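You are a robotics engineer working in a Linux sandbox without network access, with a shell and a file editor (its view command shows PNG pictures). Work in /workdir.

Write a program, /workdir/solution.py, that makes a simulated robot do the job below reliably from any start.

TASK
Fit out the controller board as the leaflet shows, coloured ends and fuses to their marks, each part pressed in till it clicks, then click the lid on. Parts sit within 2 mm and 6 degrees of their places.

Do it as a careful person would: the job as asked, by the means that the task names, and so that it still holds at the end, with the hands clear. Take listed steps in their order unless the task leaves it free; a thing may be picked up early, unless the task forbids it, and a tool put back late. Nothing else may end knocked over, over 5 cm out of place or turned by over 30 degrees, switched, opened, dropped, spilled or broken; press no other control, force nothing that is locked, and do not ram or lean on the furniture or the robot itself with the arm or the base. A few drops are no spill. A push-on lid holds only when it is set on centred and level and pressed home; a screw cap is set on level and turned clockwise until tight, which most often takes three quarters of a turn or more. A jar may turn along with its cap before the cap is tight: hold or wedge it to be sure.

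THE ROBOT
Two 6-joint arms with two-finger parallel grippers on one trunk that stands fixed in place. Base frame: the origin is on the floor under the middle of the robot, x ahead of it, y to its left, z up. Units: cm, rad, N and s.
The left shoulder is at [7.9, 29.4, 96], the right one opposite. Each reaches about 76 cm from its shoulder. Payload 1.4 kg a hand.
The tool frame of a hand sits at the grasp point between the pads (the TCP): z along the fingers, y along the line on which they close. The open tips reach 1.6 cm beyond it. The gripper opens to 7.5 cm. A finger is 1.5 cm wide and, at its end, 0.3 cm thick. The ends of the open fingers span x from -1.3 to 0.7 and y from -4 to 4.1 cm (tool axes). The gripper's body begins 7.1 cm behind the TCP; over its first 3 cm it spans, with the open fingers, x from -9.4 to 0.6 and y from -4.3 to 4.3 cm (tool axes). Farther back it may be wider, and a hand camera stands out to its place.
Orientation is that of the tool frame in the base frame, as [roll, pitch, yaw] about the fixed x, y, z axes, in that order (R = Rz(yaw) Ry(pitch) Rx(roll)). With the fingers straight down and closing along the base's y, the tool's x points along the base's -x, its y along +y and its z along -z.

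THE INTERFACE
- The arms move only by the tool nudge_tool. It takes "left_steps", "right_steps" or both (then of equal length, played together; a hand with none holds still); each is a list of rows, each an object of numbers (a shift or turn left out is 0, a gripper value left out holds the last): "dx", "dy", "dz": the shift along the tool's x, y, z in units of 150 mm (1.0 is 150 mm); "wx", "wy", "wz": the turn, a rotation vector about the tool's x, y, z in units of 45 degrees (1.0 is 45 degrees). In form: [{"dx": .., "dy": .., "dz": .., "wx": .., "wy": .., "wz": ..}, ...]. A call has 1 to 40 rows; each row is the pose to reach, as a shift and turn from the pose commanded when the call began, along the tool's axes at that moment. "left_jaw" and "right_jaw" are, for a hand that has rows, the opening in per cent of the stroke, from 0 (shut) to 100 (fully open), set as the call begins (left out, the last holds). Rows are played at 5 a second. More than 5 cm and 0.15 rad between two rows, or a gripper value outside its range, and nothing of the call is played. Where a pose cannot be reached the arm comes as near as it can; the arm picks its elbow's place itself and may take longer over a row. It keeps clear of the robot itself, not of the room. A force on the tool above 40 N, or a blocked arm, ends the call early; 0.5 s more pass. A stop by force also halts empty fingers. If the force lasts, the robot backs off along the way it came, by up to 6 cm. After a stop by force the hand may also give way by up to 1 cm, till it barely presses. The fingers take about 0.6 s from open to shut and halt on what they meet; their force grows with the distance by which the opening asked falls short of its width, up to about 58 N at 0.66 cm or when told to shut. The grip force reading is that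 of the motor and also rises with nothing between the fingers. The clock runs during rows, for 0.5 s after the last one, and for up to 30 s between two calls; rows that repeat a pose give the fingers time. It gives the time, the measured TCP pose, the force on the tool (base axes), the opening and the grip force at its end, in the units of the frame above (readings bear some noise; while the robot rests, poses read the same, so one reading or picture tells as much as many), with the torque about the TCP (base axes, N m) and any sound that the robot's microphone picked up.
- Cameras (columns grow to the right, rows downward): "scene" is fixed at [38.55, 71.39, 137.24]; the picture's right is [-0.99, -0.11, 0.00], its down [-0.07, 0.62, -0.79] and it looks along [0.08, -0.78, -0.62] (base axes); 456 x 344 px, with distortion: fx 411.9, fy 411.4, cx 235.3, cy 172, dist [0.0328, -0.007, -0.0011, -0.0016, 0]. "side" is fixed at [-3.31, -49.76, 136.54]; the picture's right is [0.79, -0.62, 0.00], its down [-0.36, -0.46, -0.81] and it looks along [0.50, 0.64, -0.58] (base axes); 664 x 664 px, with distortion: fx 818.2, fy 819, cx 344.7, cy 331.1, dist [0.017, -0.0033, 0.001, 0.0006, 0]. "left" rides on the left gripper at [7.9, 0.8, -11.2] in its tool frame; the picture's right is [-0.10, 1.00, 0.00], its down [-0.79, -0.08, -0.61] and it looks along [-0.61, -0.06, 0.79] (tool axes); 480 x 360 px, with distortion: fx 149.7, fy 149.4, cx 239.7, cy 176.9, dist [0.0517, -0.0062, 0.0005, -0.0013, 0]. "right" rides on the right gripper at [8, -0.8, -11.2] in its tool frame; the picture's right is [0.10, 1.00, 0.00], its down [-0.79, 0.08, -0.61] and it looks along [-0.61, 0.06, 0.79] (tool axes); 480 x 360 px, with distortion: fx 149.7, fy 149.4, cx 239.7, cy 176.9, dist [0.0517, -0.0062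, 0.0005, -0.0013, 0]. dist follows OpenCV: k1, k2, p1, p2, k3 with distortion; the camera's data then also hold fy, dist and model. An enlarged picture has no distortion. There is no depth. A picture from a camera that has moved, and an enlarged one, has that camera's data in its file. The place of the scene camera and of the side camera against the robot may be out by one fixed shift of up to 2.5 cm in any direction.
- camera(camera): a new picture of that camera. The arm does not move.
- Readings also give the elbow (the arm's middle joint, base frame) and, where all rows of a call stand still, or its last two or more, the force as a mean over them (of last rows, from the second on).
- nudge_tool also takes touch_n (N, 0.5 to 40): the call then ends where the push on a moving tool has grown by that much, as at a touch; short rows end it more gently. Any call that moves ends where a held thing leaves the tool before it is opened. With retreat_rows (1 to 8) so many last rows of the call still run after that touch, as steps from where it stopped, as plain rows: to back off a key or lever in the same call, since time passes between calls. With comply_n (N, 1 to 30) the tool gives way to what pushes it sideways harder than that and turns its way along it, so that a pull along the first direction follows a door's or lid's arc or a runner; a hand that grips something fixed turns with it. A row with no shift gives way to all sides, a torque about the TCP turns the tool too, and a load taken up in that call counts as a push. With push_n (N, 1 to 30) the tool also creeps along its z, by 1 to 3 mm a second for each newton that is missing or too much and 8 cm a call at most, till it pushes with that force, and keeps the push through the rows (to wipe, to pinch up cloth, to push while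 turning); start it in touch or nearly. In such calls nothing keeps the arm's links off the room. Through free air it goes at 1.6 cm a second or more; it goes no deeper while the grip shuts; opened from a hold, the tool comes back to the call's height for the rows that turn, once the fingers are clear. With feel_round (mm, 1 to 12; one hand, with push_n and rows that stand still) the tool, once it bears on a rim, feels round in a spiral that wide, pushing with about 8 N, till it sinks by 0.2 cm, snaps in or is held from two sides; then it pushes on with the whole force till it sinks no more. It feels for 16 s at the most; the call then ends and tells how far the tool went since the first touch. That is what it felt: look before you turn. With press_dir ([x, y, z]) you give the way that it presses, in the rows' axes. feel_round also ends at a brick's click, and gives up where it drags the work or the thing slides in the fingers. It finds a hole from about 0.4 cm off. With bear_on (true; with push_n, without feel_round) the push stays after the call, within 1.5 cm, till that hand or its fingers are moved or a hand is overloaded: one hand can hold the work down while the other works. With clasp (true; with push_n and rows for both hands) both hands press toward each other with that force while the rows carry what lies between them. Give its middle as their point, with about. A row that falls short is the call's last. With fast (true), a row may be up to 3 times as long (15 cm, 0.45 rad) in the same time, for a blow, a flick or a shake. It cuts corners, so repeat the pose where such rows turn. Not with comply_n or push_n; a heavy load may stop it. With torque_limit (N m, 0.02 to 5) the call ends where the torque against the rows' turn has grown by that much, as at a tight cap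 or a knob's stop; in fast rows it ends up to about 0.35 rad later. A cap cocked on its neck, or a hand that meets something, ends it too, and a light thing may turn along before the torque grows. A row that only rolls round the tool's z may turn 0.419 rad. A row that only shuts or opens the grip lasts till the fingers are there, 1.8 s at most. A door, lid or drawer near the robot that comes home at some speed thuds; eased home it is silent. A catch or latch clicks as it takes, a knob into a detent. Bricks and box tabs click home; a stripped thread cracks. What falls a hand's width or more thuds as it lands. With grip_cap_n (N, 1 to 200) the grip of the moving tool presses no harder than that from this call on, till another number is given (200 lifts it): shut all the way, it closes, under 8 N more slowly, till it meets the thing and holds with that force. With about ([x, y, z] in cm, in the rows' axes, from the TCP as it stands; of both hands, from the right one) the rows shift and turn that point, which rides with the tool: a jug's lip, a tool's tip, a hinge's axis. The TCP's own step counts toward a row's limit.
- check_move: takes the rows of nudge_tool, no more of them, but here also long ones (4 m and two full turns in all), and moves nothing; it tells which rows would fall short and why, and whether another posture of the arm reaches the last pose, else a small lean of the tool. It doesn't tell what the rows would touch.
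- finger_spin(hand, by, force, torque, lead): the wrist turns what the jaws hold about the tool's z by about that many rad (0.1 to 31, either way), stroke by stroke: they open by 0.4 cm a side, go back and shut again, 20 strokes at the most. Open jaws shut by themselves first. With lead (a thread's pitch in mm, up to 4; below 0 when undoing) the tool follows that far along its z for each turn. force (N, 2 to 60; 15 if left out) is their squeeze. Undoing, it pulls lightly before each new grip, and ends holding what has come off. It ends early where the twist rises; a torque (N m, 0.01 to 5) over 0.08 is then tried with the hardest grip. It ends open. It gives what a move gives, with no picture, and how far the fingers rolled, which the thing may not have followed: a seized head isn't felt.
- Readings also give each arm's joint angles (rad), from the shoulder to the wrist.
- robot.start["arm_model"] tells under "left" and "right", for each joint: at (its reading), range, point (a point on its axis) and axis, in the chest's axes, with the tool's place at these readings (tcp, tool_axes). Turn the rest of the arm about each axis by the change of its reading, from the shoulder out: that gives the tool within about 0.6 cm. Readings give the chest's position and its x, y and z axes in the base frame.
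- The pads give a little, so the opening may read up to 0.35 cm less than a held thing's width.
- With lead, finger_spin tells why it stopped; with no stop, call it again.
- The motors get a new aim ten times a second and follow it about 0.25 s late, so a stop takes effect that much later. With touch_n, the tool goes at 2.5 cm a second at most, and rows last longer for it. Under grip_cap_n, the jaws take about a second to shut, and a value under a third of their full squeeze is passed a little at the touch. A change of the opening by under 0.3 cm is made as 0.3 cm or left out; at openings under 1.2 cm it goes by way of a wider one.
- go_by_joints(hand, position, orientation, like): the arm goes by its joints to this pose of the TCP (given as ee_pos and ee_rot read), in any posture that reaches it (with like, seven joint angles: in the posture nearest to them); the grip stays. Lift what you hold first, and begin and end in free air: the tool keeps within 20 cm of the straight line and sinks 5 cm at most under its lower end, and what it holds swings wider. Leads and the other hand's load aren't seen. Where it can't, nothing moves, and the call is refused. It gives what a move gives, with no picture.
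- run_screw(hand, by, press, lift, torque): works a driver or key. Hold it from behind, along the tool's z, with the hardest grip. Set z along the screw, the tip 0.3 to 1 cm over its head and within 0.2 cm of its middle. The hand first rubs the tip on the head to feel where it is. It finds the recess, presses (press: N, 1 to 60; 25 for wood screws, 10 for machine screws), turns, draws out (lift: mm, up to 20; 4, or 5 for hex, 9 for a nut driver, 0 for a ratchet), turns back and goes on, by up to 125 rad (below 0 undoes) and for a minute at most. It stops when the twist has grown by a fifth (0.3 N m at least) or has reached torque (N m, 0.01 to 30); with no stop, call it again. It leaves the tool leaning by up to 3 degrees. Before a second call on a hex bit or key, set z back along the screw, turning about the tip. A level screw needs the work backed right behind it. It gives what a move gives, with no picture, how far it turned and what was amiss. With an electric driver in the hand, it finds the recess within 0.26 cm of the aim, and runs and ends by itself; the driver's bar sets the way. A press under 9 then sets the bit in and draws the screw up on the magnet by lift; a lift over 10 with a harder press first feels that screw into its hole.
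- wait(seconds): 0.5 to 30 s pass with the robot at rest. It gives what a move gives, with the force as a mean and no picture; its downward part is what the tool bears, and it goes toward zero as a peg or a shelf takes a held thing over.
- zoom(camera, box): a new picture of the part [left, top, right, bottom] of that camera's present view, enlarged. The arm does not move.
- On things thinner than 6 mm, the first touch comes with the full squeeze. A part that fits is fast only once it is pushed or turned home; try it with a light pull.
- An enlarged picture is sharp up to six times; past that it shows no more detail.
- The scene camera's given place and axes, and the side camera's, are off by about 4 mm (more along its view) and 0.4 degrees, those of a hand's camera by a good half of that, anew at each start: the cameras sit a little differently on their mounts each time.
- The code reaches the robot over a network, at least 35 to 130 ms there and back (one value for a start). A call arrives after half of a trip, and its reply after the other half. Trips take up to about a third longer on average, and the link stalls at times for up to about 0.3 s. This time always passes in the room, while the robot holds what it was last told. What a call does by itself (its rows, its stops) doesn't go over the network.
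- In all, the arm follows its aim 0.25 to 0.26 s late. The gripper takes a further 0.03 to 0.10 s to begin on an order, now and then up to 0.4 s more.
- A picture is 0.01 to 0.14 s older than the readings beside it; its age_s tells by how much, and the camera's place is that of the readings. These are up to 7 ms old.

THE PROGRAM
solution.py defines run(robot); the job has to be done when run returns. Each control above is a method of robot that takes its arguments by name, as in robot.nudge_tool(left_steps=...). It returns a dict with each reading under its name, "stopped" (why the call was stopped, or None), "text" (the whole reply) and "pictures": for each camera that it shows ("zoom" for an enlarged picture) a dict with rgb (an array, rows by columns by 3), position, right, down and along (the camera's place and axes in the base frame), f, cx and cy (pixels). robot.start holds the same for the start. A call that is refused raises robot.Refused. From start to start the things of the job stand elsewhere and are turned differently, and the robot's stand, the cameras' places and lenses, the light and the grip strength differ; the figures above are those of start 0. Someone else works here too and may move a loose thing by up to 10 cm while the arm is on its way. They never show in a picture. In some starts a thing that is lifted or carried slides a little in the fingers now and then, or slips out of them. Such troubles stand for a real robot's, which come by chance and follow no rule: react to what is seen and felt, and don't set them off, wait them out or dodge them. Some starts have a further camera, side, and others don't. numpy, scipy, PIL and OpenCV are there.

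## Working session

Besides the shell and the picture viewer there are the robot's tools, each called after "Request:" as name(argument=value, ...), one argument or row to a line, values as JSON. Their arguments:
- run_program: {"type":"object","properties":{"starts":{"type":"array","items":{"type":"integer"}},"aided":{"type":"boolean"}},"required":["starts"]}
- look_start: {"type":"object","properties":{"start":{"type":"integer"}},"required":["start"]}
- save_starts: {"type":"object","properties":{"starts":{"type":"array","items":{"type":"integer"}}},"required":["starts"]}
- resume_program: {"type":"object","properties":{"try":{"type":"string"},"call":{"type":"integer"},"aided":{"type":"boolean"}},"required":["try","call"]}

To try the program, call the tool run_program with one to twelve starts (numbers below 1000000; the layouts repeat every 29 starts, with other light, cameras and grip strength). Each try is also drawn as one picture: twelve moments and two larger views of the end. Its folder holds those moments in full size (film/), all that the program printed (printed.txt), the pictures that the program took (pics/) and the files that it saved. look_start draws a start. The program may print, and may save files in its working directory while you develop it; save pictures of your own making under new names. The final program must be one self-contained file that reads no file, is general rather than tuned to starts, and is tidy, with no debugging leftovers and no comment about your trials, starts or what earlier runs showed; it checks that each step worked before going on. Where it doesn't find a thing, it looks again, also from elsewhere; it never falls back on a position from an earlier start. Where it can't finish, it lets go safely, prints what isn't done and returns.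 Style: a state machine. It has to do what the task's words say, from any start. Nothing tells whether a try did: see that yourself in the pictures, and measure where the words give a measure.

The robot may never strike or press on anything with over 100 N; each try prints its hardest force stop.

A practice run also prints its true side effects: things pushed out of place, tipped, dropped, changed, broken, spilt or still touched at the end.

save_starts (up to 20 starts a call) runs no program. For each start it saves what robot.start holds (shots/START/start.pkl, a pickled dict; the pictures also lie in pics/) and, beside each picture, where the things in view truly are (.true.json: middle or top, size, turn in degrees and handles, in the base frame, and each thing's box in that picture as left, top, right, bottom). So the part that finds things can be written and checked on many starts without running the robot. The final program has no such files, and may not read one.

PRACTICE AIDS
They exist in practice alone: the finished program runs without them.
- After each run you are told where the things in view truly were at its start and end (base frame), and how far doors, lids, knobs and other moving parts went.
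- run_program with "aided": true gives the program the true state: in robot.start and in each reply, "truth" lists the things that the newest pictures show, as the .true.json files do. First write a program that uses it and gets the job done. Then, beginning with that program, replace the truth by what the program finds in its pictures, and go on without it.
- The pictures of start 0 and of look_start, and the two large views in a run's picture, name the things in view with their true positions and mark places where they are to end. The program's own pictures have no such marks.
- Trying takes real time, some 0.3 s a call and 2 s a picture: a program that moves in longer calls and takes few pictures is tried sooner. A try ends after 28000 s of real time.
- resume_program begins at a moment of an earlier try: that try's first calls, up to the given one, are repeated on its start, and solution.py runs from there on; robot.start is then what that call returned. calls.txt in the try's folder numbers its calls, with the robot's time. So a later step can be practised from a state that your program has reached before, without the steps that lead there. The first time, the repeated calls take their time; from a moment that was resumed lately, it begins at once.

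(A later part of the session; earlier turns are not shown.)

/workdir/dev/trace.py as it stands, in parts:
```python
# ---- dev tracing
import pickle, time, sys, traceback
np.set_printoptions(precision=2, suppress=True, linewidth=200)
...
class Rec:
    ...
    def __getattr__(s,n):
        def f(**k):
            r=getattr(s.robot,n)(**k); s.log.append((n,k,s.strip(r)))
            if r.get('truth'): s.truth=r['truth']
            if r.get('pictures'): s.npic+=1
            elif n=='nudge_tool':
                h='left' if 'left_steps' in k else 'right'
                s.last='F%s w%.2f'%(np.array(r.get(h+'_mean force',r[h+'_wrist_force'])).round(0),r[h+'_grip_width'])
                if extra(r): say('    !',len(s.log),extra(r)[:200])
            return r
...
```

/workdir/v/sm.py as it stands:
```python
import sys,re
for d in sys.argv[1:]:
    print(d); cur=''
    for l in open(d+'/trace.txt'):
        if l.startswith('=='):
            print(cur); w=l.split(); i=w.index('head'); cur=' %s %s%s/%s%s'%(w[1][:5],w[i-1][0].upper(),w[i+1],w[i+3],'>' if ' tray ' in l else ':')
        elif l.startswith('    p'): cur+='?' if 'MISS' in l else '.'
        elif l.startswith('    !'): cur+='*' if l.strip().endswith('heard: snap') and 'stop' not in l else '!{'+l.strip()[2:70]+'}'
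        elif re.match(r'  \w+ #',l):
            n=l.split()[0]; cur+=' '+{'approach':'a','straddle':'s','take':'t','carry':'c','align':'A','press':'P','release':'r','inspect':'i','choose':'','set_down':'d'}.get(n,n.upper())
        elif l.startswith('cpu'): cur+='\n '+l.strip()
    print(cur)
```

Request:
run_program(
  starts=[0,1,2,4,6,7,8,9,10,11,14,15],
)

```text
start 0: the program ran to its end; ended at 446 s after 228 calls; force stops 0; side effects: none; picture: runs/013_start0/film.png
truly, at the start (base frame, cm): controller board middle [57.7, 21.3, 75.0], turned 0.0 degrees; motor driver middle [56.6, 5.5, 75.6], turned -86.0 degrees; motor driver middle [56.9, 0.5, 75.6], turned -86.0 degrees; motor driver middle [57.2, -4.5, 75.6], turned -86.0 degrees; motor driver middle [51.8, 5.2, 75.6], turned -86.0 degrees; motor driver middle [52.1, 0.2, 75.6], turned -86.0 degrees; red blade fuse middle [37.6, 4.3, 75.4], turned -86.0 degrees; blue blade fuse middle [38.0, -0.7, 75.4], turned -86.0 degrees; terminal block middle [46.5, 4.8, 75.4], turned -86.0 degrees; terminal block middle [46.8, -0.1, 75.4], turned -86.0 degrees; plug-in relay middle [51.8, -4.8, 75.8], turned -86.0 degrees; radio module middle [41.7, -5.5, 75.3], turned -86.0 degrees; fan lid middle [48.5, -16.1, 77.5], turned 4.0 degrees; antistatic tray middle [47.9, -7.8, 74.6], turned -86.0 degrees; purple t-shirt middle [45.8, 45.9, 77.9], its own corners (two of the hem, then the upper outer ends) [[49.0, 50.0, 74.5], [46.5, 45.1, 74.5], [34.6, 44.8, 74.5], [41.9, 48.4, 74.5]], the middle of its top edge [43.4, 46.7, 81.3], 16% lying open; laundry basket middle [45.8, 47.0, 77.5], turned -90.0 degrees
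truly, at the end (base frame, cm): controller board middle [58.1, 21.3, 75.0], turned -1.0 degrees; motor driver middle [56.6, 5.5, 75.6], turned -86.0 degrees; motor driver middle [56.9, 0.5, 75.6], turned -86.0 degrees; motor driver middle [57.2, -4.5, 75.6], turned -86.0 degrees; motor driver middle [42.7, -0.6, 75.6], turned -117.0 degrees; motor driver middle [52.1, 0.2, 75.6], turned -86.0 degrees; red blade fuse middle [37.6, 4.3, 75.4], turned -86.0 degrees; blue blade fuse middle [38.0, -0.7, 75.4], turned -86.0 degrees; terminal block middle [46.5, 4.8, 75.4], turned -86.0 degrees; terminal block middle [46.8, -0.1, 75.4], turned -86.0 degrees; plug-in relay middle [51.8, -4.8, 75.8], turned -86.0 degrees; radio module middle [41.7, -5.5, 75.3], turned -86.0 degrees; fan lid middle [48.5, -16.1, 77.5], turned 4.0 degrees; purple t-shirt middle [45.8, 45.9, 77.9], its own corners (two of the hem, then the upper outer ends) [[49.0, 50.0, 74.5], [46.5, 45.1, 74.5], [34.6, 44.8, 74.5], [41.9, 48.4, 74.5]], the middle of its top edge [43.4, 46.7, 81.3], 16% lying open; folded teal t-shirt middle [49.1, -38.5, 77.1], turned -89.0 degrees; laundry basket middle [45.8, 47.0, 77.5], turned -90.0 degrees
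Stopped: the motor driver does not click in.
Not fitted: motor driver, motor driver, motor driver, motor driver, motor driver, red fuse, blue fuse, terminal block, terminal block, relay, radio module, lid

start 1: the program ran to its end; ended at 1043 s after 629 calls; force stops 1, the hardest at 48 N; side effects: cb relay is still touched; picture: runs/013_start1/film.png
truly, at the start (base frame, cm): controller board middle [42.8, 20.1, 75.0], turned 35.0 degrees; motor driver middle [56.3, 3.5, 75.6], turned -90.0 degrees; motor driver middle [56.3, -1.5, 75.6], turned -90.0 degrees; motor driver middle [56.3, -6.5, 75.6], turned -90.0 degrees; motor driver middle [51.5, 3.5, 75.6], turned -90.0 degrees; motor driver middle [51.5, -1.5, 75.6], turned -90.0 degrees; red blade fuse middle [37.3, 3.5, 75.4], turned -90.0 degrees; blue blade fuse middle [37.3, -1.5, 75.4], turned -90.0 degrees; terminal block middle [46.2, 3.5, 75.4], turned -90.0 degrees; terminal block middle [46.2, -1.5, 75.4], turned -90.0 degrees; plug-in relay middle [50.8, -6.5, 75.8], turned -90.0 degrees; radio module middle [40.7, -6.5, 75.3], turned -90.0 degrees; fan lid middle [46.8, -17.5, 77.5], turned 0.0 degrees; folded teal t-shirt middle [44.1, -38.5, 77.1], turned -89.0 degrees; folded teal t-shirt middle [45.0, -39.2, 75.0], turned -91.0 degrees; purple t-shirt middle [40.8, 45.9, 77.9], its own corners (two of the hem, then the upper outer ends) [[44.0, 50.0, 74.5], [41.5, 45.1, 74.5], [29.6, 44.8, 74.5], [36.9, 48.4, 74.5]], the middle of its top edge [38.4, 46.7, 81.3], 16% lying open
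truly, at the end (base frame, cm): controller board middle [43.1, 20.1, 75.0], turned 35.0 degrees; motor driver middle [38.2, 21.3, 76.4], turned 36.0 degrees; motor driver middle [35.6, 19.5, 76.4], turned 37.0 degrees; motor driver middle [46.1, 26.9, 76.4], turned 37.0 degrees; motor driver middle [43.5, 25.0, 76.4], turned 35.0 degrees; motor driver middle [40.9, 23.2, 76.4], turned 35.0 degrees; red blade fuse middle [38.0, 16.2, 76.1], turned 35.0 degrees; blue blade fuse middle [40.9, 18.3, 76.1], turned 36.0 degrees; terminal block middle [40.2, 13.0, 76.1], turned 35.0 degrees; terminal block middle [43.2, 15.1, 76.1], turned 35.0 degrees; plug-in relay middle [23.1, 34.8, 96.5], turned -1.0 degrees; radio module middle [49.2, 21.8, 76.1], turned 35.0 degrees; fan lid middle [46.8, -17.5, 77.5], turned 0.0 degrees; purple t-shirt middle [40.8, 45.9, 77.9], its own corners (two of the hem, then the upper outer ends) [[44.0, 50.0, 74.5], [41.5, 45.1, 74.5], [29.6, 44.8, 74.5], [36.9, 48.4, 74.5]], the middle of its top edge [38.4, 46.7, 81.3], 16% lying open; folded teal t-shirt middle [44.1, -38.5, 77.1], turned -89.0 degrees; laundry basket middle [40.8, 47.0, 77.5], turned -90.0 degrees
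Stopped: the relay does not click in.
Not fitted: relay, lid

start 2: the program ran to its end; ended at 767 s after 475 calls; force stops 0; side effects: none; picture: runs/013_start2/film.png
truly, at the start (base frame, cm): controller board middle [47.8, 18.6, 75.0], turned -21.0 degrees; motor driver middle [51.3, 3.5, 75.6], turned -90.0 degrees; motor driver middle [51.3, -1.5, 75.6], turned -90.0 degrees; motor driver middle [51.3, -6.5, 75.6], turned -90.0 degrees; motor driver middle [46.5, 3.5, 75.6], turned -90.0 degrees; motor driver middle [46.5, -1.5, 75.6], turned -90.0 degrees; red blade fuse middle [32.3, 3.5, 75.4], turned -90.0 degrees; blue blade fuse middle [32.3, -1.5, 75.4], turned -90.0 degrees; terminal block middle [41.2, 3.5, 75.4], turned -90.0 degrees; terminal block middle [41.2, -1.5, 75.4], turned -90.0 degrees; plug-in relay middle [45.8, -6.5, 75.8], turned -90.0 degrees; radio module middle [35.7, -6.5, 75.3], turned -90.0 degrees; fan lid middle [41.8, -17.5, 77.5], turned 0.0 degrees; folded teal t-shirt middle [39.1, -38.5, 77.1], turned -89.0 degrees; folded teal t-shirt middle [40.0, -39.2, 75.0], turned -91.0 degrees; purple t-shirt middle [35.8, 45.9, 77.9], its own corners (two of the hem, then the upper outer ends) [[39.0, 50.0, 74.5], [36.5, 45.1, 74.5], [24.6, 44.8, 74.5], [31.9, 48.4, 74.5]], the middle of its top edge [33.4, 46.7, 81.3], 16% lying open
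truly, at the end (base frame, cm): controller board middle [47.9, 18.6, 75.0], turned -21.0 degrees; motor driver middle [43.2, 24.4, 76.4], turned -21.0 degrees; motor driver middle [46.2, 23.3, 76.4], turned -21.0 degrees; motor driver middle [55.2, 19.9, 76.4], turned -21.0 degrees; motor driver middle [52.2, 21.0, 76.4], turned -21.0 degrees; motor driver middle [49.2, 22.2, 76.4], turned -21.0 degrees; red blade fuse middle [41.9, 20.7, 76.1], turned -21.0 degrees; blue blade fuse middle [45.2, 19.4, 76.1], turned -21.0 degrees; terminal block middle [43.8, 15.8, 76.1], turned -21.0 degrees; terminal block middle [40.4, 17.1, 76.1], turned -21.0 degrees; plug-in relay middle [48.4, 16.1, 76.6], turned -21.0 degrees; radio module middle [52.7, 14.5, 76.1], turned -21.0 degrees; fan lid middle [47.9, 18.6, 78.0], turned 159.0 degrees; folded teal t-shirt middle [39.1, -38.5, 77.1], turned -89.0 degrees; purple t-shirt middle [35.8, 45.9, 77.9], its own corners (two of the hem, then the upper outer ends) [[39.0, 50.0, 74.5], [36.5, 45.1, 74.5], [24.6, 44.8, 74.5], [31.9, 48.4, 74.5]], the middle of its top edge [33.4, 46.7, 81.3], 16% lying open; folded teal t-shirt middle [40.0, -39.2, 75.0], turned -91.0 degrees
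All parts and the lid have clicked in.

start 4: the program ran to its end; ended at 966 s after 597 calls; force stops 0; side effects: none; picture: runs/013_start4/film.png
truly, at the start (base frame, cm): controller board middle [48.5, 15.0, 75.0], turned -76.0 degrees; motor driver middle [51.3, -1.5, 75.6], turned -90.0 degrees; motor driver middle [51.3, -6.5, 75.6], turned -90.0 degrees; motor driver middle [51.3, -11.5, 75.6], turned -90.0 degrees; motor driver middle [46.5, -1.5, 75.6], turned -90.0 degrees; motor driver middle [46.5, -6.5, 75.6], turned -90.0 degrees; red blade fuse middle [32.3, -1.5, 75.4], turned -90.0 degrees; blue blade fuse middle [32.3, -6.5, 75.4], turned -90.0 degrees; terminal block middle [41.2, -1.5, 75.4], turned -90.0 degrees; terminal block middle [41.2, -6.5, 75.4], turned -90.0 degrees; plug-in relay middle [45.8, -11.5, 75.8], turned -90.0 degrees; radio module middle [35.7, -11.5, 75.3], turned -90.0 degrees; fan lid middle [41.8, -22.5, 77.5], turned 0.0 degrees; antistatic tray middle [41.8, -14.2, 74.6], turned -90.0 degrees; purple t-shirt middle [35.8, 40.9, 77.9], its own corners (two of the hem, then the upper outer ends) [[39.0, 45.0, 74.5], [36.5, 40.1, 74.5], [24.6, 39.8, 74.5], [31.9, 43.4, 74.5]], the middle of its top edge [33.4, 41.7, 81.3], 16% lying open; folded teal t-shirt middle [39.1, -43.5, 77.1], turned -89.0 degrees
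truly, at the end (base frame, cm): controller board middle [48.8, 15.0, 75.0], turned -75.0 degrees; motor driver middle [52.5, 16.0, 76.4], turned -75.0 degrees; motor driver middle [50.9, 22.2, 76.4], turned -75.0 degrees; motor driver middle [54.1, 9.8, 76.4], turned -75.0 degrees; motor driver middle [53.3, 12.9, 76.4], turned -75.0 degrees; motor driver middle [51.7, 19.1, 76.4], turned -75.0 degrees; red blade fuse middle [47.0, 21.2, 76.1], turned -75.0 degrees; blue blade fuse middle [47.9, 17.7, 76.1], turned -76.0 degrees; terminal block middle [43.2, 20.2, 76.1], turned -75.0 degrees; terminal block middle [44.1, 16.7, 76.1], turned -75.0 degrees; plug-in relay middle [47.0, 13.1, 76.6], turned -76.0 degrees; radio module middle [48.3, 8.7, 76.1], turned -76.0 degrees; fan lid middle [42.2, -10.3, 77.5], turned 90.0 degrees; purple t-shirt middle [35.8, 40.9, 77.9], its own corners (two of the hem, then the upper outer ends) [[39.0, 45.0, 74.5], [36.5, 40.1, 74.5], [24.6, 39.8, 74.5], [31.9, 43.4, 74.5]], the middle of its top edge [33.4, 41.7, 81.3], 16% lying open; laundry basket middle [35.8, 42.0, 77.5], turned -90.0 degrees; folded teal t-shirt middle [39.1, -43.5, 77.1], turned -89.0 degrees
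Stopped: the board does not show under the hand.
Not fitted: lid

start 6: the program ran to its end; ended at 466 s after 310 calls; force stops 0; side effects: tee basket was pushed out of place; picture: runs/013_start6/film.png
truly, at the start (base frame, cm): controller board middle [45.6, 15.8, 75.0], turned -90.0 degrees; motor driver middle [50.4, -0.9, 75.6], turned -92.0 degrees; motor driver middle [50.2, -5.9, 75.6], turned -92.0 degrees; motor driver middle [49.9, -10.9, 75.6], turned -92.0 degrees; motor driver middle [45.6, -0.7, 75.6], turned -92.0 degrees; motor driver middle [45.4, -5.7, 75.6], turned -92.0 degrees; red blade fuse middle [31.4, -0.1, 75.4], turned -92.0 degrees; blue blade fuse middle [31.2, -5.1, 75.4], turned -92.0 degrees; terminal block middle [40.3, -0.4, 75.4], turned -92.0 degrees; terminal block middle [40.1, -5.4, 75.4], turned -92.0 degrees; plug-in relay middle [44.4, -10.6, 75.8], turned -92.0 degrees; radio module middle [34.3, -10.2, 75.3], turned -92.0 degrees; fan lid middle [40.0, -21.4, 77.5], turned -2.0 degrees; antistatic tray middle [40.3, -13.2, 74.6], turned -92.0 degrees; purple t-shirt middle [35.8, 40.9, 77.9], its own corners (two of the hem, then the upper outer ends) [[39.0, 45.0, 74.5], [36.5, 40.1, 74.5], [24.6, 39.8, 74.5], [31.9, 43.4, 74.5]], the middle of its top edge [33.4, 41.7, 81.3], 16% lying open; laundry basket middle [35.8, 42.0, 77.5], turned -90.0 degrees
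truly, at the end (base frame, cm): controller board middle [47.2, 23.9, 75.0], turned -92.0 degrees; motor driver middle [50.1, -0.9, 75.6], turned -92.0 degrees; motor driver middle [49.9, -5.9, 75.6], turned -92.0 degrees; motor driver middle [49.7, -10.9, 75.6], turned -92.0 degrees; motor driver middle [51.1, 30.2, 76.4], turned -90.0 degrees; motor driver middle [51.0, 27.0, 76.4], turned -91.0 degrees; red blade fuse middle [31.1, -0.2, 75.4], turned -92.0 degrees; blue blade fuse middle [30.9, -5.2, 75.4], turned -92.0 degrees; terminal block middle [40.0, -0.5, 75.4], turned -92.0 degrees; terminal block middle [39.8, -5.5, 75.4], turned -92.0 degrees; plug-in relay middle [44.2, -10.7, 75.8], turned -92.0 degrees; radio module middle [34.1, -10.3, 75.3], turned -92.0 degrees; fan lid middle [39.8, -21.5, 77.5], turned -2.0 degrees; purple t-shirt middle [35.6, 46.6, 77.9], its own corners (two of the hem, then the upper outer ends) [[38.5, 50.9, 74.5], [36.4, 45.8, 74.5], [24.5, 44.4, 74.5], [31.5, 48.6, 74.5]], the middle of its top edge [33.2, 47.2, 81.3], 16% lying open; folded teal t-shirt middle [39.1, -43.5, 77.1], turned -89.0 degrees; laundry basket middle [35.5, 47.6, 77.5], turned -85.0 degrees
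Stopped: the motor driver is not where it was seen.
Not fitted: motor driver, motor driver, motor driver, red fuse, blue fuse, terminal block, terminal block, relay, radio module, lid

start 7: the program ran to its end; ended at 836 s after 492 calls; force stops 0; side effects: none; picture: runs/013_start7/film.png
truly, at the start (base frame, cm): controller board middle [46.4, 20.9, 75.0], turned -87.0 degrees; motor driver middle [52.8, 4.7, 75.6], turned -88.0 degrees; motor driver middle [52.9, -0.3, 75.6], turned -88.0 degrees; motor driver middle [53.1, -5.3, 75.6], turned -88.0 degrees; motor driver middle [48.0, 4.5, 75.6], turned -88.0 degrees; motor driver middle [48.1, -0.5, 75.6], turned -88.0 degrees; red blade fuse middle [33.8, 4.2, 75.4], turned -88.0 degrees; blue blade fuse middle [34.0, -0.8, 75.4], turned -88.0 degrees; terminal block middle [42.7, 4.4, 75.4], turned -88.0 degrees; terminal block middle [42.8, -0.6, 75.4], turned -88.0 degrees; plug-in relay middle [47.6, -5.5, 75.8], turned -88.0 degrees; radio module middle [37.5, -5.8, 75.3], turned -88.0 degrees; fan lid middle [43.9, -16.6, 77.5], turned 2.0 degrees; antistatic tray middle [43.7, -8.3, 74.6], turned -88.0 degrees; folded teal t-shirt middle [44.1, -38.5, 77.1], turned -89.0 degrees; folded teal t-shirt middle [45.0, -39.2, 75.0], turned -91.0 degrees
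truly, at the end (base frame, cm): controller board middle [46.6, 20.9, 75.0], turned -87.0 degrees; motor driver middle [50.4, 21.1, 76.4], turned -86.0 degrees; motor driver middle [50.0, 27.5, 76.4], turned -87.0 degrees; motor driver middle [50.7, 14.7, 76.4], turned -87.0 degrees; motor driver middle [50.5, 17.9, 76.4], turned -87.0 degrees; motor driver middle [50.2, 24.3, 76.4], turned -87.0 degrees; red blade fuse middle [46.0, 27.3, 76.1], turned 93.0 degrees; blue blade fuse middle [46.2, 23.7, 76.1], turned -87.0 degrees; terminal block middle [42.3, 23.5, 76.1], turned -87.0 degrees; terminal block middle [42.1, 27.1, 76.1], turned -87.0 degrees; plug-in relay middle [44.5, 19.4, 76.6], turned -88.0 degrees; radio module middle [44.8, 14.8, 76.1], turned -87.0 degrees; fan lid middle [44.8, -12.4, 77.5], turned 91.0 degrees; purple t-shirt middle [40.8, 45.9, 77.9], its own corners (two of the hem, then the upper outer ends) [[44.0, 50.0, 74.5], [41.5, 45.1, 74.5], [29.6, 44.8, 74.5], [36.9, 48.4, 74.5]], the middle of its top edge [38.4, 46.7, 81.3], 16% lying open; folded teal t-shirt middle [44.1, -38.5, 77.1], turned -89.0 degrees; laundry basket middle [40.8, 47.0, 77.5], turned -90.0 degrees
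Stopped: the board does not show under the hand.
Not fitted: lid

start 8: the program ran to its end; ended at 1212 s after 672 calls; force stops 0; side effects: none; picture: runs/013_start8/film.png
truly, at the start (base frame, cm): controller board middle [51.7, 15.9, 75.0], turned -99.0 degrees; motor driver middle [55.4, -0.4, 75.6], turned -90.0 degrees; motor driver middle [55.5, -5.4, 75.6], turned -90.0 degrees; motor driver middle [55.5, -10.4, 75.6], turned -90.0 degrees; motor driver middle [50.6, -0.5, 75.6], turned -90.0 degrees; motor driver middle [50.7, -5.5, 75.6], turned -90.0 degrees; red blade fuse middle [36.4, -0.6, 75.4], turned -90.0 degrees; blue blade fuse middle [36.5, -5.6, 75.4], turned -90.0 degrees; terminal block middle [45.3, -0.5, 75.4], turned -90.0 degrees; terminal block middle [45.4, -5.5, 75.4], turned -90.0 degrees; plug-in relay middle [50.0, -10.5, 75.8], turned -90.0 degrees; radio module middle [39.9, -10.6, 75.3], turned -90.0 degrees; fan lid middle [46.1, -21.5, 77.5], turned 0.0 degrees; antistatic tray middle [46.0, -13.2, 74.6], turned -90.0 degrees; purple t-shirt middle [40.8, 40.9, 77.9], its own corners (two of the hem, then the upper outer ends) [[44.0, 45.0, 74.5], [41.5, 40.1, 74.5], [29.6, 39.8, 74.5], [36.9, 43.4, 74.5]], the middle of its top edge [38.4, 41.7, 81.3], 16% lying open; laundry basket middle [40.8, 42.0, 77.5], turned -90.0 degrees
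truly, at the end (base frame, cm): controller board middle [52.1, 15.7, 75.0], turned -97.0 degrees; motor driver middle [55.0, 8.8, 76.4], turned -98.0 degrees; motor driver middle [55.8, 15.2, 76.4], turned -97.0 degrees; motor driver middle [56.7, 21.5, 76.4], turned -97.0 degrees; motor driver middle [55.4, 12.0, 76.4], turned -97.0 degrees; motor driver middle [56.3, 18.4, 76.4], turned -97.0 degrees; red blade fuse middle [52.7, 22.1, 76.1], turned 83.0 degrees; blue blade fuse middle [52.2, 18.5, 76.1], turned 82.0 degrees; terminal block middle [48.8, 22.5, 76.1], turned -97.0 degrees; terminal block middle [48.4, 19.0, 76.1], turned -98.0 degrees; plug-in relay middle [49.7, 14.6, 76.6], turned -98.0 degrees; radio module middle [49.3, 10.0, 76.1], turned -98.0 degrees; fan lid middle [46.0, -12.9, 77.5], turned -121.0 degrees; purple t-shirt middle [40.8, 40.9, 77.9], its own corners (two of the hem, then the upper outer ends) [[44.0, 45.0, 74.5], [41.5, 40.1, 74.5], [29.6, 39.8, 74.5], [36.9, 43.4, 74.5]], the middle of its top edge [38.4, 41.7, 81.3], 16% lying open; laundry basket middle [40.8, 42.0, 77.5], turned -90.0 degrees; folded teal t-shirt middle [44.1, -43.5, 77.1], turned -89.0 degrees
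Stopped: the board does not show under the hand.
Not fitted: lid

start 9: the program ran to its end; ended at 432 s after 357 calls; force stops 0; side effects: none; picture: runs/013_start9/film.png
truly, at the start (base frame, cm): controller board middle [35.7, 17.0, 75.0], turned -175.0 degrees; motor driver middle [51.4, 1.8, 75.6], turned -85.0 degrees; motor driver middle [51.8, -3.2, 75.6], turned -85.0 degrees; motor driver middle [52.2, -8.2, 75.6], turned -85.0 degrees; motor driver middle [46.6, 1.4, 75.6], turned -85.0 degrees; motor driver middle [47.0, -3.6, 75.6], turned -85.0 degrees; red blade fuse middle [32.5, 0.2, 75.4], turned -85.0 degrees; blue blade fuse middle [32.9, -4.7, 75.4], turned -85.0 degrees; terminal block middle [41.3, 1.0, 75.4], turned -85.0 degrees; terminal block middle [41.7, -4.0, 75.4], turned -85.0 degrees; plug-in relay middle [46.7, -8.6, 75.8], turned -85.0 degrees; radio module middle [36.7, -9.4, 75.3], turned -85.0 degrees; fan lid middle [43.7, -19.9, 77.5], turned 5.0 degrees; antistatic tray middle [43.0, -11.6, 74.6], turned -85.0 degrees; purple t-shirt middle [35.8, 40.9, 77.9], its own corners (two of the hem, then the upper outer ends) [[39.0, 45.0, 74.5], [36.5, 40.1, 74.5], [24.6, 39.8, 74.5], [31.9, 43.4, 74.5]], the middle of its top edge [33.4, 41.7, 81.3], 16% lying open; laundry basket middle [35.8, 42.0, 77.5], turned -90.0 degrees
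truly, at the end (base frame, cm): controller board middle [35.8, 17.0, 75.0], turned -175.0 degrees; motor driver middle [32.9, 13.0, 76.4], turned -175.0 degrees; motor driver middle [51.8, -3.2, 75.6], turned -85.0 degrees; motor driver middle [54.5, -11.0, 75.4], turned 177.0 degrees; motor driver middle [36.1, 13.3, 76.4], turned -174.0 degrees; motor driver middle [39.3, 13.5, 76.4], turned -175.0 degrees; red blade fuse middle [32.5, 0.2, 75.4], turned -85.0 degrees; blue blade fuse middle [32.9, -4.7, 75.4], turned -85.0 degrees; terminal block middle [41.3, 1.0, 75.4], turned -85.0 degrees; terminal block middle [41.7, -4.0, 75.4], turned -85.0 degrees; plug-in relay middle [46.7, -8.6, 75.8], turned -85.0 degrees; radio module middle [36.7, -9.4, 75.3], turned -85.0 degrees; fan lid middle [43.7, -19.9, 77.5], turned 5.0 degrees; purple t-shirt middle [35.8, 40.9, 77.9], its own corners (two of the hem, then the upper outer ends) [[39.0, 45.0, 74.5], [36.5, 40.1, 74.5], [24.6, 39.8, 74.5], [31.9, 43.4, 74.5]], the middle of its top edge [33.4, 41.7, 81.3], 16% lying open; laundry basket middle [35.8, 42.0, 77.5], turned -90.0 degrees; folded teal t-shirt middle [39.1, -43.5, 77.1], turned -89.0 degrees
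Stopped: the motor driver does not click in.
Not fitted: motor driver, motor driver, red fuse, blue fuse, terminal block, terminal block, relay, radio module, lid

start 10: the program ran to its end; ended at 1143 s after 614 calls; force stops 0; side effects: none; picture: runs/013_start10/film.png
truly, at the start (base frame, cm): controller board middle [50.0, 18.3, 75.0], turned 11.0 degrees; motor driver middle [58.4, 3.6, 75.6], turned -91.0 degrees; motor driver middle [58.3, -1.4, 75.6], turned -91.0 degrees; motor driver middle [58.2, -6.4, 75.6], turned -91.0 degrees; motor driver middle [53.6, 3.7, 75.6], turned -91.0 degrees; motor driver middle [53.5, -1.3, 75.6], turned -91.0 degrees; red blade fuse middle [39.4, 3.9, 75.4], turned -91.0 degrees; blue blade fuse middle [39.3, -1.1, 75.4], turned -91.0 degrees; terminal block middle [48.3, 3.8, 75.4], turned -91.0 degrees; terminal block middle [48.2, -1.2, 75.4], turned -91.0 degrees; plug-in relay middle [52.7, -6.3, 75.8], turned -91.0 degrees; radio module middle [42.6, -6.2, 75.3], turned -91.0 degrees; fan lid middle [48.6, -17.3, 77.5], turned -1.0 degrees; antistatic tray middle [48.7, -9.0, 74.6], turned -91.0 degrees; purple t-shirt middle [45.8, 45.9, 77.9], its own corners (two of the hem, then the upper outer ends) [[49.0, 50.0, 74.5], [46.5, 45.1, 74.5], [34.6, 44.8, 74.5], [41.9, 48.4, 74.5]], the middle of its top edge [43.4, 46.7, 81.3], 16% lying open; laundry basket middle [45.8, 47.0, 77.5], turned -90.0 degrees
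truly, at the end (base frame, cm): controller board middle [50.0, 18.2, 75.0], turned 12.0 degrees; motor driver middle [49.2, 21.9, 76.4], turned 12.0 degrees; motor driver middle [43.0, 20.6, 76.4], turned 13.0 degrees; motor driver middle [52.4, 22.6, 76.4], turned 12.0 degrees; motor driver middle [55.5, 23.2, 76.4], turned 12.0 degrees; motor driver middle [46.1, 21.3, 76.4], turned 12.0 degrees; red blade fuse middle [43.8, 16.7, 76.1], turned 12.0 degrees; blue blade fuse middle [47.3, 17.5, 76.1], turned 11.0 degrees; terminal block middle [44.6, 12.9, 76.1], turned 10.0 degrees; terminal block middle [48.1, 13.6, 76.1], turned 12.0 degrees; plug-in relay middle [51.8, 16.3, 76.6], turned 11.0 degrees; radio module middle [56.3, 17.3, 76.2], turned 12.0 degrees; fan lid middle [48.9, -7.4, 77.5], turned -121.0 degrees; purple t-shirt middle [45.8, 45.9, 77.9], its own corners (two of the hem, then the upper outer ends) [[49.0, 50.0, 74.5], [46.5, 45.1, 74.5], [34.6, 44.8, 74.5], [41.9, 48.4, 74.5]], the middle of its top edge [43.4, 46.7, 81.3], 16% lying open; folded teal t-shirt middle [49.1, -38.5, 77.1], turned -89.0 degrees; laundry basket middle [45.8, 47.0, 77.5], turned -90.0 degrees
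Stopped: the board does not show under the hand.
Not fitted: lid

start 11: the program ran to its end; ended at 1072 s after 643 calls; force stops 0; side effects: none; picture: runs/013_start11/film.png
truly, at the start (base frame, cm): controller board middle [49.4, 11.9, 75.0], turned -174.0 degrees; motor driver middle [56.3, -6.5, 75.6], turned -90.0 degrees; motor driver middle [56.3, -11.5, 75.6], turned -90.0 degrees; motor driver middle [56.3, -16.5, 75.6], turned -90.0 degrees; motor driver middle [51.5, -6.5, 75.6], turned -90.0 degrees; motor driver middle [51.5, -11.5, 75.6], turned -90.0 degrees; red blade fuse middle [37.3, -6.5, 75.4], turned -90.0 degrees; blue blade fuse middle [37.3, -11.5, 75.4], turned -90.0 degrees; terminal block middle [46.2, -6.5, 75.4], turned -90.0 degrees; terminal block middle [46.2, -11.5, 75.4], turned -90.0 degrees; plug-in relay middle [50.8, -16.5, 75.8], turned -90.0 degrees; radio module middle [40.7, -16.5, 75.3], turned -90.0 degrees; fan lid middle [46.8, -27.5, 77.5], turned 0.0 degrees; antistatic tray middle [46.8, -19.2, 74.6], turned -90.0 degrees; folded teal t-shirt middle [44.1, -48.5, 77.1], turned -89.0 degrees; folded teal t-shirt middle [45.0, -49.2, 75.0], turned -91.0 degrees
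truly, at the end (base frame, cm): controller board middle [49.6, 11.8, 75.0], turned -175.0 degrees; motor driver middle [56.3, 8.7, 76.4], turned -174.0 degrees; motor driver middle [53.1, 8.4, 76.4], turned -173.0 degrees; motor driver middle [49.9, 8.1, 76.4], turned -174.0 degrees; motor driver middle [46.7, 7.8, 76.4], turned -174.0 degrees; motor driver middle [43.5, 7.5, 76.4], turned -175.0 degrees; red blade fuse middle [56.0, 12.6, 76.1], turned 5.0 degrees; blue blade fuse middle [52.4, 12.3, 76.1], turned 5.0 degrees; terminal block middle [55.5, 16.5, 76.1], turned -175.0 degrees; terminal block middle [52.0, 16.2, 76.1], turned -174.0 degrees; plug-in relay middle [48.0, 13.9, 76.6], turned 4.0 degrees; radio module middle [43.4, 13.4, 76.1], turned -174.0 degrees; fan lid middle [49.6, -23.2, 77.5], turned 91.0 degrees; folded teal t-shirt middle [44.1, -48.5, 77.1], turned -89.0 degrees; folded teal t-shirt middle [45.0, -49.2, 75.0], turned -91.0 degrees; purple t-shirt middle [44.9, 37.8, 77.9], its own corners (two of the hem, then the upper outer ends) [[47.9, 42.0, 74.5], [45.6, 37.0, 74.5], [33.7, 36.1, 74.5], [40.9, 40.1, 74.5]], the middle of its top edge [42.5, 38.5, 81.3], 16% lying open
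Stopped: the board, the tray or the lid is not to be seen.
Not fitted: lid

start 14: the program ran to its end; ended at 746 s after 447 calls; force stops 0; side effects: none; picture: runs/013_start14/film.png
truly, at the start (base frame, cm): controller board middle [44.5, 20.2, 75.0], turned -88.0 degrees; motor driver middle [53.4, 3.7, 75.6], turned -89.0 degrees; motor driver middle [53.5, -1.3, 75.6], turned -89.0 degrees; motor driver middle [53.5, -6.3, 75.6], turned -89.0 degrees; motor driver middle [48.6, 3.7, 75.6], turned -89.0 degrees; motor driver middle [48.7, -1.3, 75.6], turned -89.0 degrees; red blade fuse middle [34.4, 3.6, 75.4], turned -89.0 degrees; blue blade fuse middle [34.5, -1.4, 75.4], turned -89.0 degrees; terminal block middle [43.3, 3.6, 75.4], turned -89.0 degrees; terminal block middle [43.4, -1.4, 75.4], turned -89.0 degrees; plug-in relay middle [48.0, -6.3, 75.8], turned -89.0 degrees; radio module middle [37.9, -6.4, 75.3], turned -89.0 degrees; fan lid middle [44.1, -17.3, 77.5], turned 1.0 degrees; antistatic tray middle [44.0, -9.0, 74.6], turned -89.0 degrees; folded teal t-shirt middle [39.1, -38.5, 77.1], turned -89.0 degrees; folded teal t-shirt middle [40.0, -39.2, 75.0], turned -91.0 degrees
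truly, at the end (base frame, cm): controller board middle [44.6, 20.1, 75.0], turned -87.0 degrees; motor driver middle [48.6, 17.1, 76.4], turned -87.0 degrees; motor driver middle [48.1, 26.7, 76.4], turned -87.0 degrees; motor driver middle [48.7, 13.9, 76.4], turned -86.0 degrees; motor driver middle [48.4, 20.3, 76.4], turned -87.0 degrees; motor driver middle [48.2, 23.5, 76.4], turned -86.0 degrees; red blade fuse middle [44.1, 26.5, 76.1], turned 93.0 degrees; blue blade fuse middle [44.3, 22.9, 76.1], turned -85.0 degrees; terminal block middle [40.2, 26.3, 76.1], turned -87.0 degrees; terminal block middle [40.4, 22.7, 76.1], turned -87.0 degrees; plug-in relay middle [42.5, 18.6, 76.6], turned -87.0 degrees; radio module middle [42.8, 14.0, 76.1], turned -88.0 degrees; fan lid middle [46.4, -13.1, 77.5], turned 91.0 degrees; purple t-shirt middle [35.8, 45.9, 77.9], its own corners (two of the hem, then the upper outer ends) [[39.0, 50.0, 74.5], [36.5, 45.1, 74.5], [24.6, 44.8, 74.5], [31.9, 48.4, 74.5]], the middle of its top edge [33.4, 46.7, 81.3], 16% lying open; folded teal t-shirt middle [39.1, -38.5, 77.1], turned -89.0 degrees; laundry basket middle [35.8, 47.0, 77.5], turned -90.0 degrees
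Stopped: the board does not show under the hand.
Not fitted: lid

start 15: the program ran to its end; ended at 961 s after 565 calls; force stops 0; side effects: none; picture: runs/013_start15/film.png
truly, at the start (base frame, cm): controller board middle [48.8, 15.5, 75.0], turned -90.0 degrees; motor driver middle [58.5, 0.0, 75.6], turned -90.0 degrees; motor driver middle [58.5, -5.0, 75.6], turned -90.0 degrees; motor driver middle [58.5, -10.0, 75.6], turned -90.0 degrees; motor driver middle [53.7, 0.0, 75.6], turned -90.0 degrees; motor driver middle [53.7, -5.0, 75.6], turned -90.0 degrees; red blade fuse middle [39.5, 0.1, 75.4], turned -90.0 degrees; blue blade fuse middle [39.5, -4.9, 75.4], turned -90.0 degrees; terminal block middle [48.4, 0.0, 75.4], turned -90.0 degrees; terminal block middle [48.4, -5.0, 75.4], turned -90.0 degrees; plug-in relay middle [53.0, -10.0, 75.8], turned -90.0 degrees; radio module middle [42.9, -9.9, 75.3], turned -90.0 degrees; fan lid middle [49.0, -21.0, 77.5], turned 0.0 degrees; folded teal t-shirt middle [44.1, -43.5, 77.1], turned -89.0 degrees; folded teal t-shirt middle [45.0, -44.2, 75.0], turned -91.0 degrees; purple t-shirt middle [40.8, 40.9, 77.9], its own corners (two of the hem, then the upper outer ends) [[44.0, 45.0, 74.5], [41.5, 40.1, 74.5], [29.6, 39.8, 74.5], [36.9, 43.4, 74.5]], the middle of its top edge [38.4, 41.7, 81.3], 16% lying open
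truly, at the end (base frame, cm): controller board middle [49.2, 15.4, 75.0], turned -89.0 degrees; motor driver middle [52.9, 21.9, 76.4], turned -87.0 degrees; motor driver middle [53.1, 9.1, 76.4], turned -90.0 degrees; motor driver middle [53.0, 18.7, 76.4], turned -88.0 degrees; motor driver middle [53.0, 15.5, 76.4], turned -89.0 degrees; motor driver middle [53.0, 12.3, 76.4], turned -88.0 degrees; red blade fuse middle [48.9, 21.8, 76.1], turned -89.0 degrees; blue blade fuse middle [49.0, 18.2, 76.1], turned -89.0 degrees; terminal block middle [45.0, 21.8, 76.1], turned -89.0 degrees; terminal block middle [45.1, 18.2, 76.1], turned -89.0 degrees; plug-in relay middle [47.0, 14.1, 76.7], turned -89.0 degrees; radio module middle [47.2, 9.4, 76.1], turned -89.0 degrees; fan lid middle [49.2, -10.8, 77.5], turned -120.0 degrees; purple t-shirt middle [40.8, 40.9, 77.9], its own corners (two of the hem, then the upper outer ends) [[44.0, 45.0, 74.5], [41.5, 40.1, 74.5], [29.6, 39.8, 74.5], [36.9, 43.4, 74.5]], the middle of its top edge [38.4, 41.7, 81.3], 16% lying open; laundry basket middle [40.8, 42.0, 77.5], turned -90.0 degrees; folded teal t-shirt middle [44.1, -43.5, 77.1], turned -89.0 degrees
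Stopped: the board does not show under the hand.
Not fitted: lid
```

```bash
cd /workdir && python3 v/sm.py runs/013_start{0,1,6,9,11,4} | cut -c1-260
```

```text
runs/013_start0
 CALIBRATE.. SURVEY.......... SEARCH........... 
 motor L0/20: a. s...... t. c. A.. P............ A. P............ A. P............ A. P............ A. P............ A. P............ ABANDON c d. r i.  FINISH
 cpu 36.633630824 pics 118
runs/013_start1
 CALIBRATE.. SURVEY.......... SEARCH........... 
 motor L0/25: a. s... t. c. A.. P. A. P...*. r i. 
 motor L0/35: a. s...... t. c. A.... P...*. r i. 
 motor R90/25> a. s... t. c d. r i. 
 motor L-90/10: a. s...... t. c. A.. P...*. r i. 
 motor L90/40> a. s... t. c d. r i. 
 motor L-90/10: a. s...... t. c. A... P....... A.... P..*. r i. 
 motor L90/30> a. s... t. c d. r i. 
 motor L-90/10: a. s.... t. c. A.. P..*. r i. 
 red L180/10: a. s... t. c. A.. P.*. r i. 
 blue L180/10: a. s.... t. c. A..... P.*. r i. 
 termi L0/10: a. s...... t. c. A... P.. A... P.......... A. P.......... A. P........*. r i. 
 termi L0/20: a. s...... t. c. A.... P.....*. r i. 
 radio L0/20: a. s... t. c. A.. P..*. r i. 
 relay L180/45: a. s... t. c. A..... P. A.... P. A.... P.. A.... P... A.... P....... A.. P. ABANDON c d.!{626 stops so far: 1, the hardest at 48 N / stopped in row 7 (left ha} RECOVER!{628 stops so far: 1, the hardest at 48 N}  FINISH!{629 stops so far: 1, the
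 cpu 66.67343646100001 pics 292
runs/013_start6
 CALIBRATE.. SURVEY?.......... SEARCH........... 
 motor L90/10: a. s.?..?. t FORGET SEARCH??. 
 motor L90/10: a. s...... t. c?..  c. A.. P...*. r i. 
 motor L90/20: a. s..???? t. c?..  c. A... P...*. r i. 
 motor L90/20: a? FORGET SEARCH. 
 motor L90/20: a? FORGET SEARCH???. 
 motor L90/20: a? FORGET SEARCH???. 
 motor L90/20: a!{238 stops so far: 1 / stopped in row 33 (left hand): the arm was blo} RECOVER!{239 stops so far: 1} 
 motor L90/20: a!{240 stops so far: 1}? FORGET SEARCH!{242 stops so far: 1}??!{266 stops so far: 1}!{267 stops so far: 1}. 
 motor L90/20: a!{270 stops so far: 1}!{271 stops so far: 1}? FORGET SEARCH!{273 stops so far: 1}????!{301 stops so far: 1}!{302 stops so far: 1}. 
 motor L90/20: a!{305 stops so far: 1}!{306 stops so far: 2 / stopped in row 33 (left hand): the arm was blo} RECOVER!{307 stops so far: 2} 
 motor L90/20: a!{308 stops so far: 2}? ABANDON FINISH!{310 stops so far: 2}
 cpu 101.08003384899999 pics 209
runs/013_start9
 CALIBRATE.. SURVEY.......... SEARCH........... 
 motor L90/15: a. s... t. c. A... P.*. r i. 
 motor L90/25: a. s..... t. c. A.. P.*. r i. 
 motor L90/25: a. s...... t. c. A.. P.*. r i. 
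 motor R180/20: a. s..... t. c. A..... P..!{162 right hand out of reach, approached as far as the arm can: row 6}.!{164 right hand out of reach, approached as far as the arm can: row 3}.!{166 right hand out of reach, approached as far as the arm can: row 2}.!{
 cpu 42.961913188 pics 173
runs/013_start11
 CALIBRATE.. SURVEY?.......?.. SEARCH........... 
 motor R180/20: a. s... t. c. A..... P.....*. r i. 
 motor R90/20> a. 
 motor R-90/30: a. 
 motor R90/20> a. s...... t. c d. r i. 
 motor L90/15: a. s... t. c. A.... P...*. r i. 
 motor R180/25: a. s...... t. c. A.. P....*. r i. 
 motor R90/20> a. s... t. c d. r i. 
 motor L90/20: a. s... t. c. A..... P... A. P...*. r i. 
 motor R90/25> a. s... t. c d. r i. 
 motor L180/25: a. s...... t. c. A... P....*. r i. 
 blue L180/15: a. s...... t. c. A... P..*. r i. 
 red L180/20: a. s... t. c. A.. P...*. r i. 
 termi L90/25: a. s...... t. c. A.. P....*. r i. 
 termi R180/10> a. s... t. c d. r i. 
 termi L180/15: a. s... t. c. A.. P....*. r i. 
 relay R0/10> a. s...... t. c d. r i. 
 relay L180/15: a. s... t. c. A.. P...*. r i. 
 radio R90/10> a. s... t. c d. r i. 
 radio L90/15: a. s...... t FORGET SEARCH. 
 radio L90/15: a. s... t. c. A..... P..*. r i. 
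 lid R0/45: a. s... t. c?!{619 left hand out of reach, approached as far as the arm can: row 28}!{620 left hand out of reach, approached as far as the arm can: row 7 }!{622 left hand out of reach, approached as far as the arm can: row 23}!{623 left hand out of
 cpu 65.49658053 pics 277
runs/013_start4
 CALIBRATE.. SURVEY.......... SEARCH........... 
 motor L90/20: a. s... t. c. A.. P...*. r i. 
 motor L90/30: a. s..... t. c. A.. P...*. r i. 
 motor L90/30: a. s..... t. c. A.. P...*. r i. 
 motor L90/35: a. s...... t. c. A... P..*. r i. 
 motor R90/10> a. s... t. c d. r i. 
 motor L90/20: a. s... t. c. A.... P........ A.. P..*. r i. 
 red L180/10: a. s...... t. c. A.. P..*. r i. 
 blue L180/10: a. s...... t. c. A..... P... A. P..*. r i. 
 termi L0/10: a. s...... t. c. A... P....*. r i. 
 termi L0/15: a. s...... t. c. A... P....*. r i. 
 radio L90/20: a. s...... t FORGET SEARCH. 
 radio L90/20: a. s...... t. c. A..... P...*. r i. 
 relay R-90/35: a. s..... t. c. A..... P........*. r i. 
 lid R0/10> a. s... t. c d. r i. 
 lid L180/25: a. s...... t. c?..  c?..  c?..  c? ABANDON c d. r i.  FINISH
 cpu 62.464105736 pics 271
```

```bash
cd /workdir && sed -i 's/if extra(r): say/if extra(r) and not re.fullmatch("stops so far[^\/]*",extra(r)): say/; s/^import pickle, time/import re, pickle, time/' dev/trace.py; sed -n '/^==/,$p' runs/013_start0/trace.txt | head -48 | cut -c1-170
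```

```text
== motor driver left head 0 lean 20 cost 1.2 at [51.8  5.1 74.3] to slot [57.4 25.1]
  approach #43
    p29 motor 0.91/96 tool[ 0.18  0.59  3.88| 0.9 -0.5 -0.6] F[-9.  4.  0.] w3.27
  straddle #45
    p30 motor 0.84/110 tool[-0.10 -0.04  1.60|-0.0 -0.1  0.1] F[-1.  0.  2.] w3.27
    p31 motor 0.77/102 tool[-0.14 -0.11  0.41|-0.3  0.1  0.0] F[-1. -0.  2.] w3.27
    p32 motor 0.68/91 tool[-0.15 -0.14 -0.09|-0.4  0.1 -0.0] F[-0.  0.  2.] w3.27
    p33 motor 0.70/94 tool[-0.25 -0.10 -0.33|-0.1  0.4 -0.0] F[ 3. -1. -2.] w3.27
    p34 motor 0.73/99 tool[-0.11 -0.01  0.10|-0.2  0.0  0.1] F[-1.  0. -2.] w3.27
    p35 motor 0.77/95 tool[-0.20 -0.14 -0.38|-0.2  0.1  0.0] F[ 6. -3. -1.] w3.27
  take #57
    p36 motor 0.66/67 held[ 0.35 -0.01  0.53|-0.0 -0.4  0.7] F[ 7. -3. -2.] w1.95
  carry #60
    p37 board 0.79/421
  align #62
    p38 board 0.71/193 motor 0.75/78 off[ 0.06  0.31  1.46| 0.2  0.1  0.3] held[ 0.35 -0.01  0.53|-0.0 -0.4  0.7] F[-0.  0.  3.] w1.95
    p39 board 0.62/161 motor 0.58/49 off[-0.08  0.06  0.78| 0.1  0.3  0.1] held[ 0.35 -0.01  0.53|-0.0 -0.3  0.7] F[-1.  1.  2.] w1.95
  press #66
    p40 board 0.65/168 motor 0.57/51 off[-0.11 -0.00  0.51| 0.1  0.0 -0.0] held[ 0.35 -0.01  0.53|-0.0 -0.3  0.7] F[ 1.  0. 10.] w1.95
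    p41 board 0.69/192 motor 0.66/56 off[ 0.02 -0.04  0.15| 0.1 -0.1 -0.1] held[ 0.35 -0.01  0.53|-0.0 -0.3  0.7] F[ 4. -0.  9.] w1.95
    p42 board 0.70/200 motor 0.68/57 off[ 0.01 -0.04  0.15| 0.1  0.0 -0.2] held[ 0.35 -0.01  0.53|-0.0 -0.3  0.7] F[ 1. -0. 13.] w1.95
    p43 board 0.73/204 motor 0.62/53 off[ 0.02 -0.04  0.14| 0.1 -0.0 -0.3] held[ 0.35 -0.01  0.53|-0.0 -0.3  0.7] F[-1. -0. 15.] w1.95
    p44 board 0.68/190 motor 0.64/55 off[ 0.03 -0.04  0.13| 0.1 -0.1 -0.3] held[ 0.35 -0.01  0.53|-0.0 -0.3  0.7] F[-1.  0. 20.] w1.95
    p45 board 0.67/190 motor 0.67/61 off[ 0.03 -0.04  0.13| 0.1 -0.2 -0.4] held[ 0.35 -0.01  0.53|-0.0 -0.3  0.7] F[-3. -1. 23.] w1.95
    p46 board 0.68/187 motor 0.63/53 off[ 0.03 -0.04  0.13| 0.1 -0.3 -0.4] held[ 0.35 -0.01  0.53|-0.0 -0.3  0.7] F[-4. -0. 26.] w1.95
    p47 board 0.67/187 motor 0.72/86 off[ 0.03 -0.04  0.13| 0.0 -0.5 -0.4] held[ 0.35 -0.01  0.53|-0.0 -0.3  0.7] F[-5. -0. 28.] w1.95
    p48 board 0.68/188 motor 0.69/70 off[ 0.02 -0.04  0.15|-0.0 -0.5 -0.5] held[ 0.35 -0.01  0.53|-0.0 -0.3  0.7] F[-5.  0. 29.] w1.95
    p49 board 0.66/185 motor 0.60/46 off[ 0.05 -0.05  0.12| 0.0 -0.6 -0.5] held[ 0.35 -0.01  0.53|-0.0 -0.3  0.7] F[-6.  0. 30.] w1.95
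    p50 board 0.67/187 motor 0.58/42 off[ 0.05 -0.05  0.13|-0.0 -0.8 -0.4] held[ 0.35 -0.01  0.53|-0.0 -0.3  0.7] F[-9.  0. 30.] w1.95
    p51 board 0.69/186 motor 0.73/68 off[ 0.04 -0.05  0.13|-0.1 -1.0 -0.4] held[ 0.35 -0.01  0.53|-0.0 -0.3  0.7] F[-6. -0. 30.] w1.95
  align #90
    p52 board 0.71/195 motor 0.66/56 off[-0.05 -0.01  0.23|-0.2  0.1  0.2] held[ 0.35 -0.01  0.53|-0.0 -0.3  0.7] F[-7. -0.  2.] w1.95
  press #92
    p53 board 0.70/190 motor 0.71/76 off[-0.01 -0.03  0.18|-0.1  0.0  0.1] held[ 0.35 -0.01  0.53|-0.0 -0.3  0.7] F[ 6. -1.  5.] w1.95
    p54 board 0.69/197 motor 0.76/91 off[ 0.01 -0.03  0.16|-0.1 -0.0 -0.0] held[ 0.35 -0.01  0.53|-0.0 -0.3  0.7] F[ 3. -1.  9.] w1.95
    p55 board 0.69/197 motor 0.70/86 off[ 0.00 -0.03  0.15|-0.1  0.1 -0.1] held[ 0.35 -0.01  0.53|-0.0 -0.3  0.7] F[-1. -1. 11.] w1.95
    p56 board 0.69/199 motor 0.74/87 off[ 0.01 -0.03  0.14|-0.1  0.1 -0.1] held[ 0.35 -0.01  0.53|-0.0 -0.3  0.7] F[ 1. -1. 16.] w1.95
    p57 board 0.69/189 motor 0.70/76 off[ 0.02 -0.03  0.14|-0.1 -0.2 -0.2] held[ 0.35 -0.01  0.53|-0.0 -0.3  0.7] F[-1. -1. 18.] w1.95
    p58 board 0.72/202 motor 0.70/79 off[ 0.02 -0.04  0.13|-0.0 -0.1 -0.2] held[ 0.35 -0.01  0.53|-0.0 -0.3  0.7] F[-3. -1. 23.] w1.95
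    p59 board 0.68/187 motor 0.66/69 off[ 0.03 -0.04  0.14|-0.1 -0.3 -0.3] held[ 0.35 -0.01  0.53|-0.0 -0.3  0.7] F[-4. -1. 24.] w1.95
    p60 board 0.68/187 motor 0.72/77 off[ 0.04 -0.04  0.13|-0.1 -0.4 -0.2] held[ 0.35 -0.01  0.53|-0.0 -0.3  0.7] F[-4. -1. 28.] w1.95
    p61 board 0.68/186 motor 0.70/73 off[ 0.02 -0.03  0.15|-0.2 -0.7 -0.2] held[ 0.35 -0.01  0.53|-0.0 -0.3  0.7] F[-5. -1. 29.] w1.95
    p62 board 0.68/186 motor 0.75/82 off[ 0.04 -0.04  0.12|-0.2 -0.5 -0.2] held[ 0.35 -0.01  0.53|-0.0 -0.3  0.7] F[-6. -1. 30.] w1.95
    p63 board 0.67/184 motor 0.73/89 off[ 0.04 -0.04  0.13|-0.2 -0.7 -0.2] held[ 0.35 -0.01  0.53|-0.0 -0.3  0.7] F[-6. -2. 30.] w1.95
    p64 board 0.69/188 motor 0.73/75 off[ 0.04 -0.04  0.13|-0.4 -0.7 -0.2] held[ 0.35 -0.01  0.53|-0.0 -0.3  0.7] F[-6. -1. 30.] w1.95
  align #116
    p65 board 0.62/163 motor 0.82/91 off[-0.05  0.05  0.41|-0.1  0.1  0.1] held[ 0.35 -0.01  0.53|-0.0 -0.3  0.7] F[-5.  0. -0.] w1.95
  press #118
```

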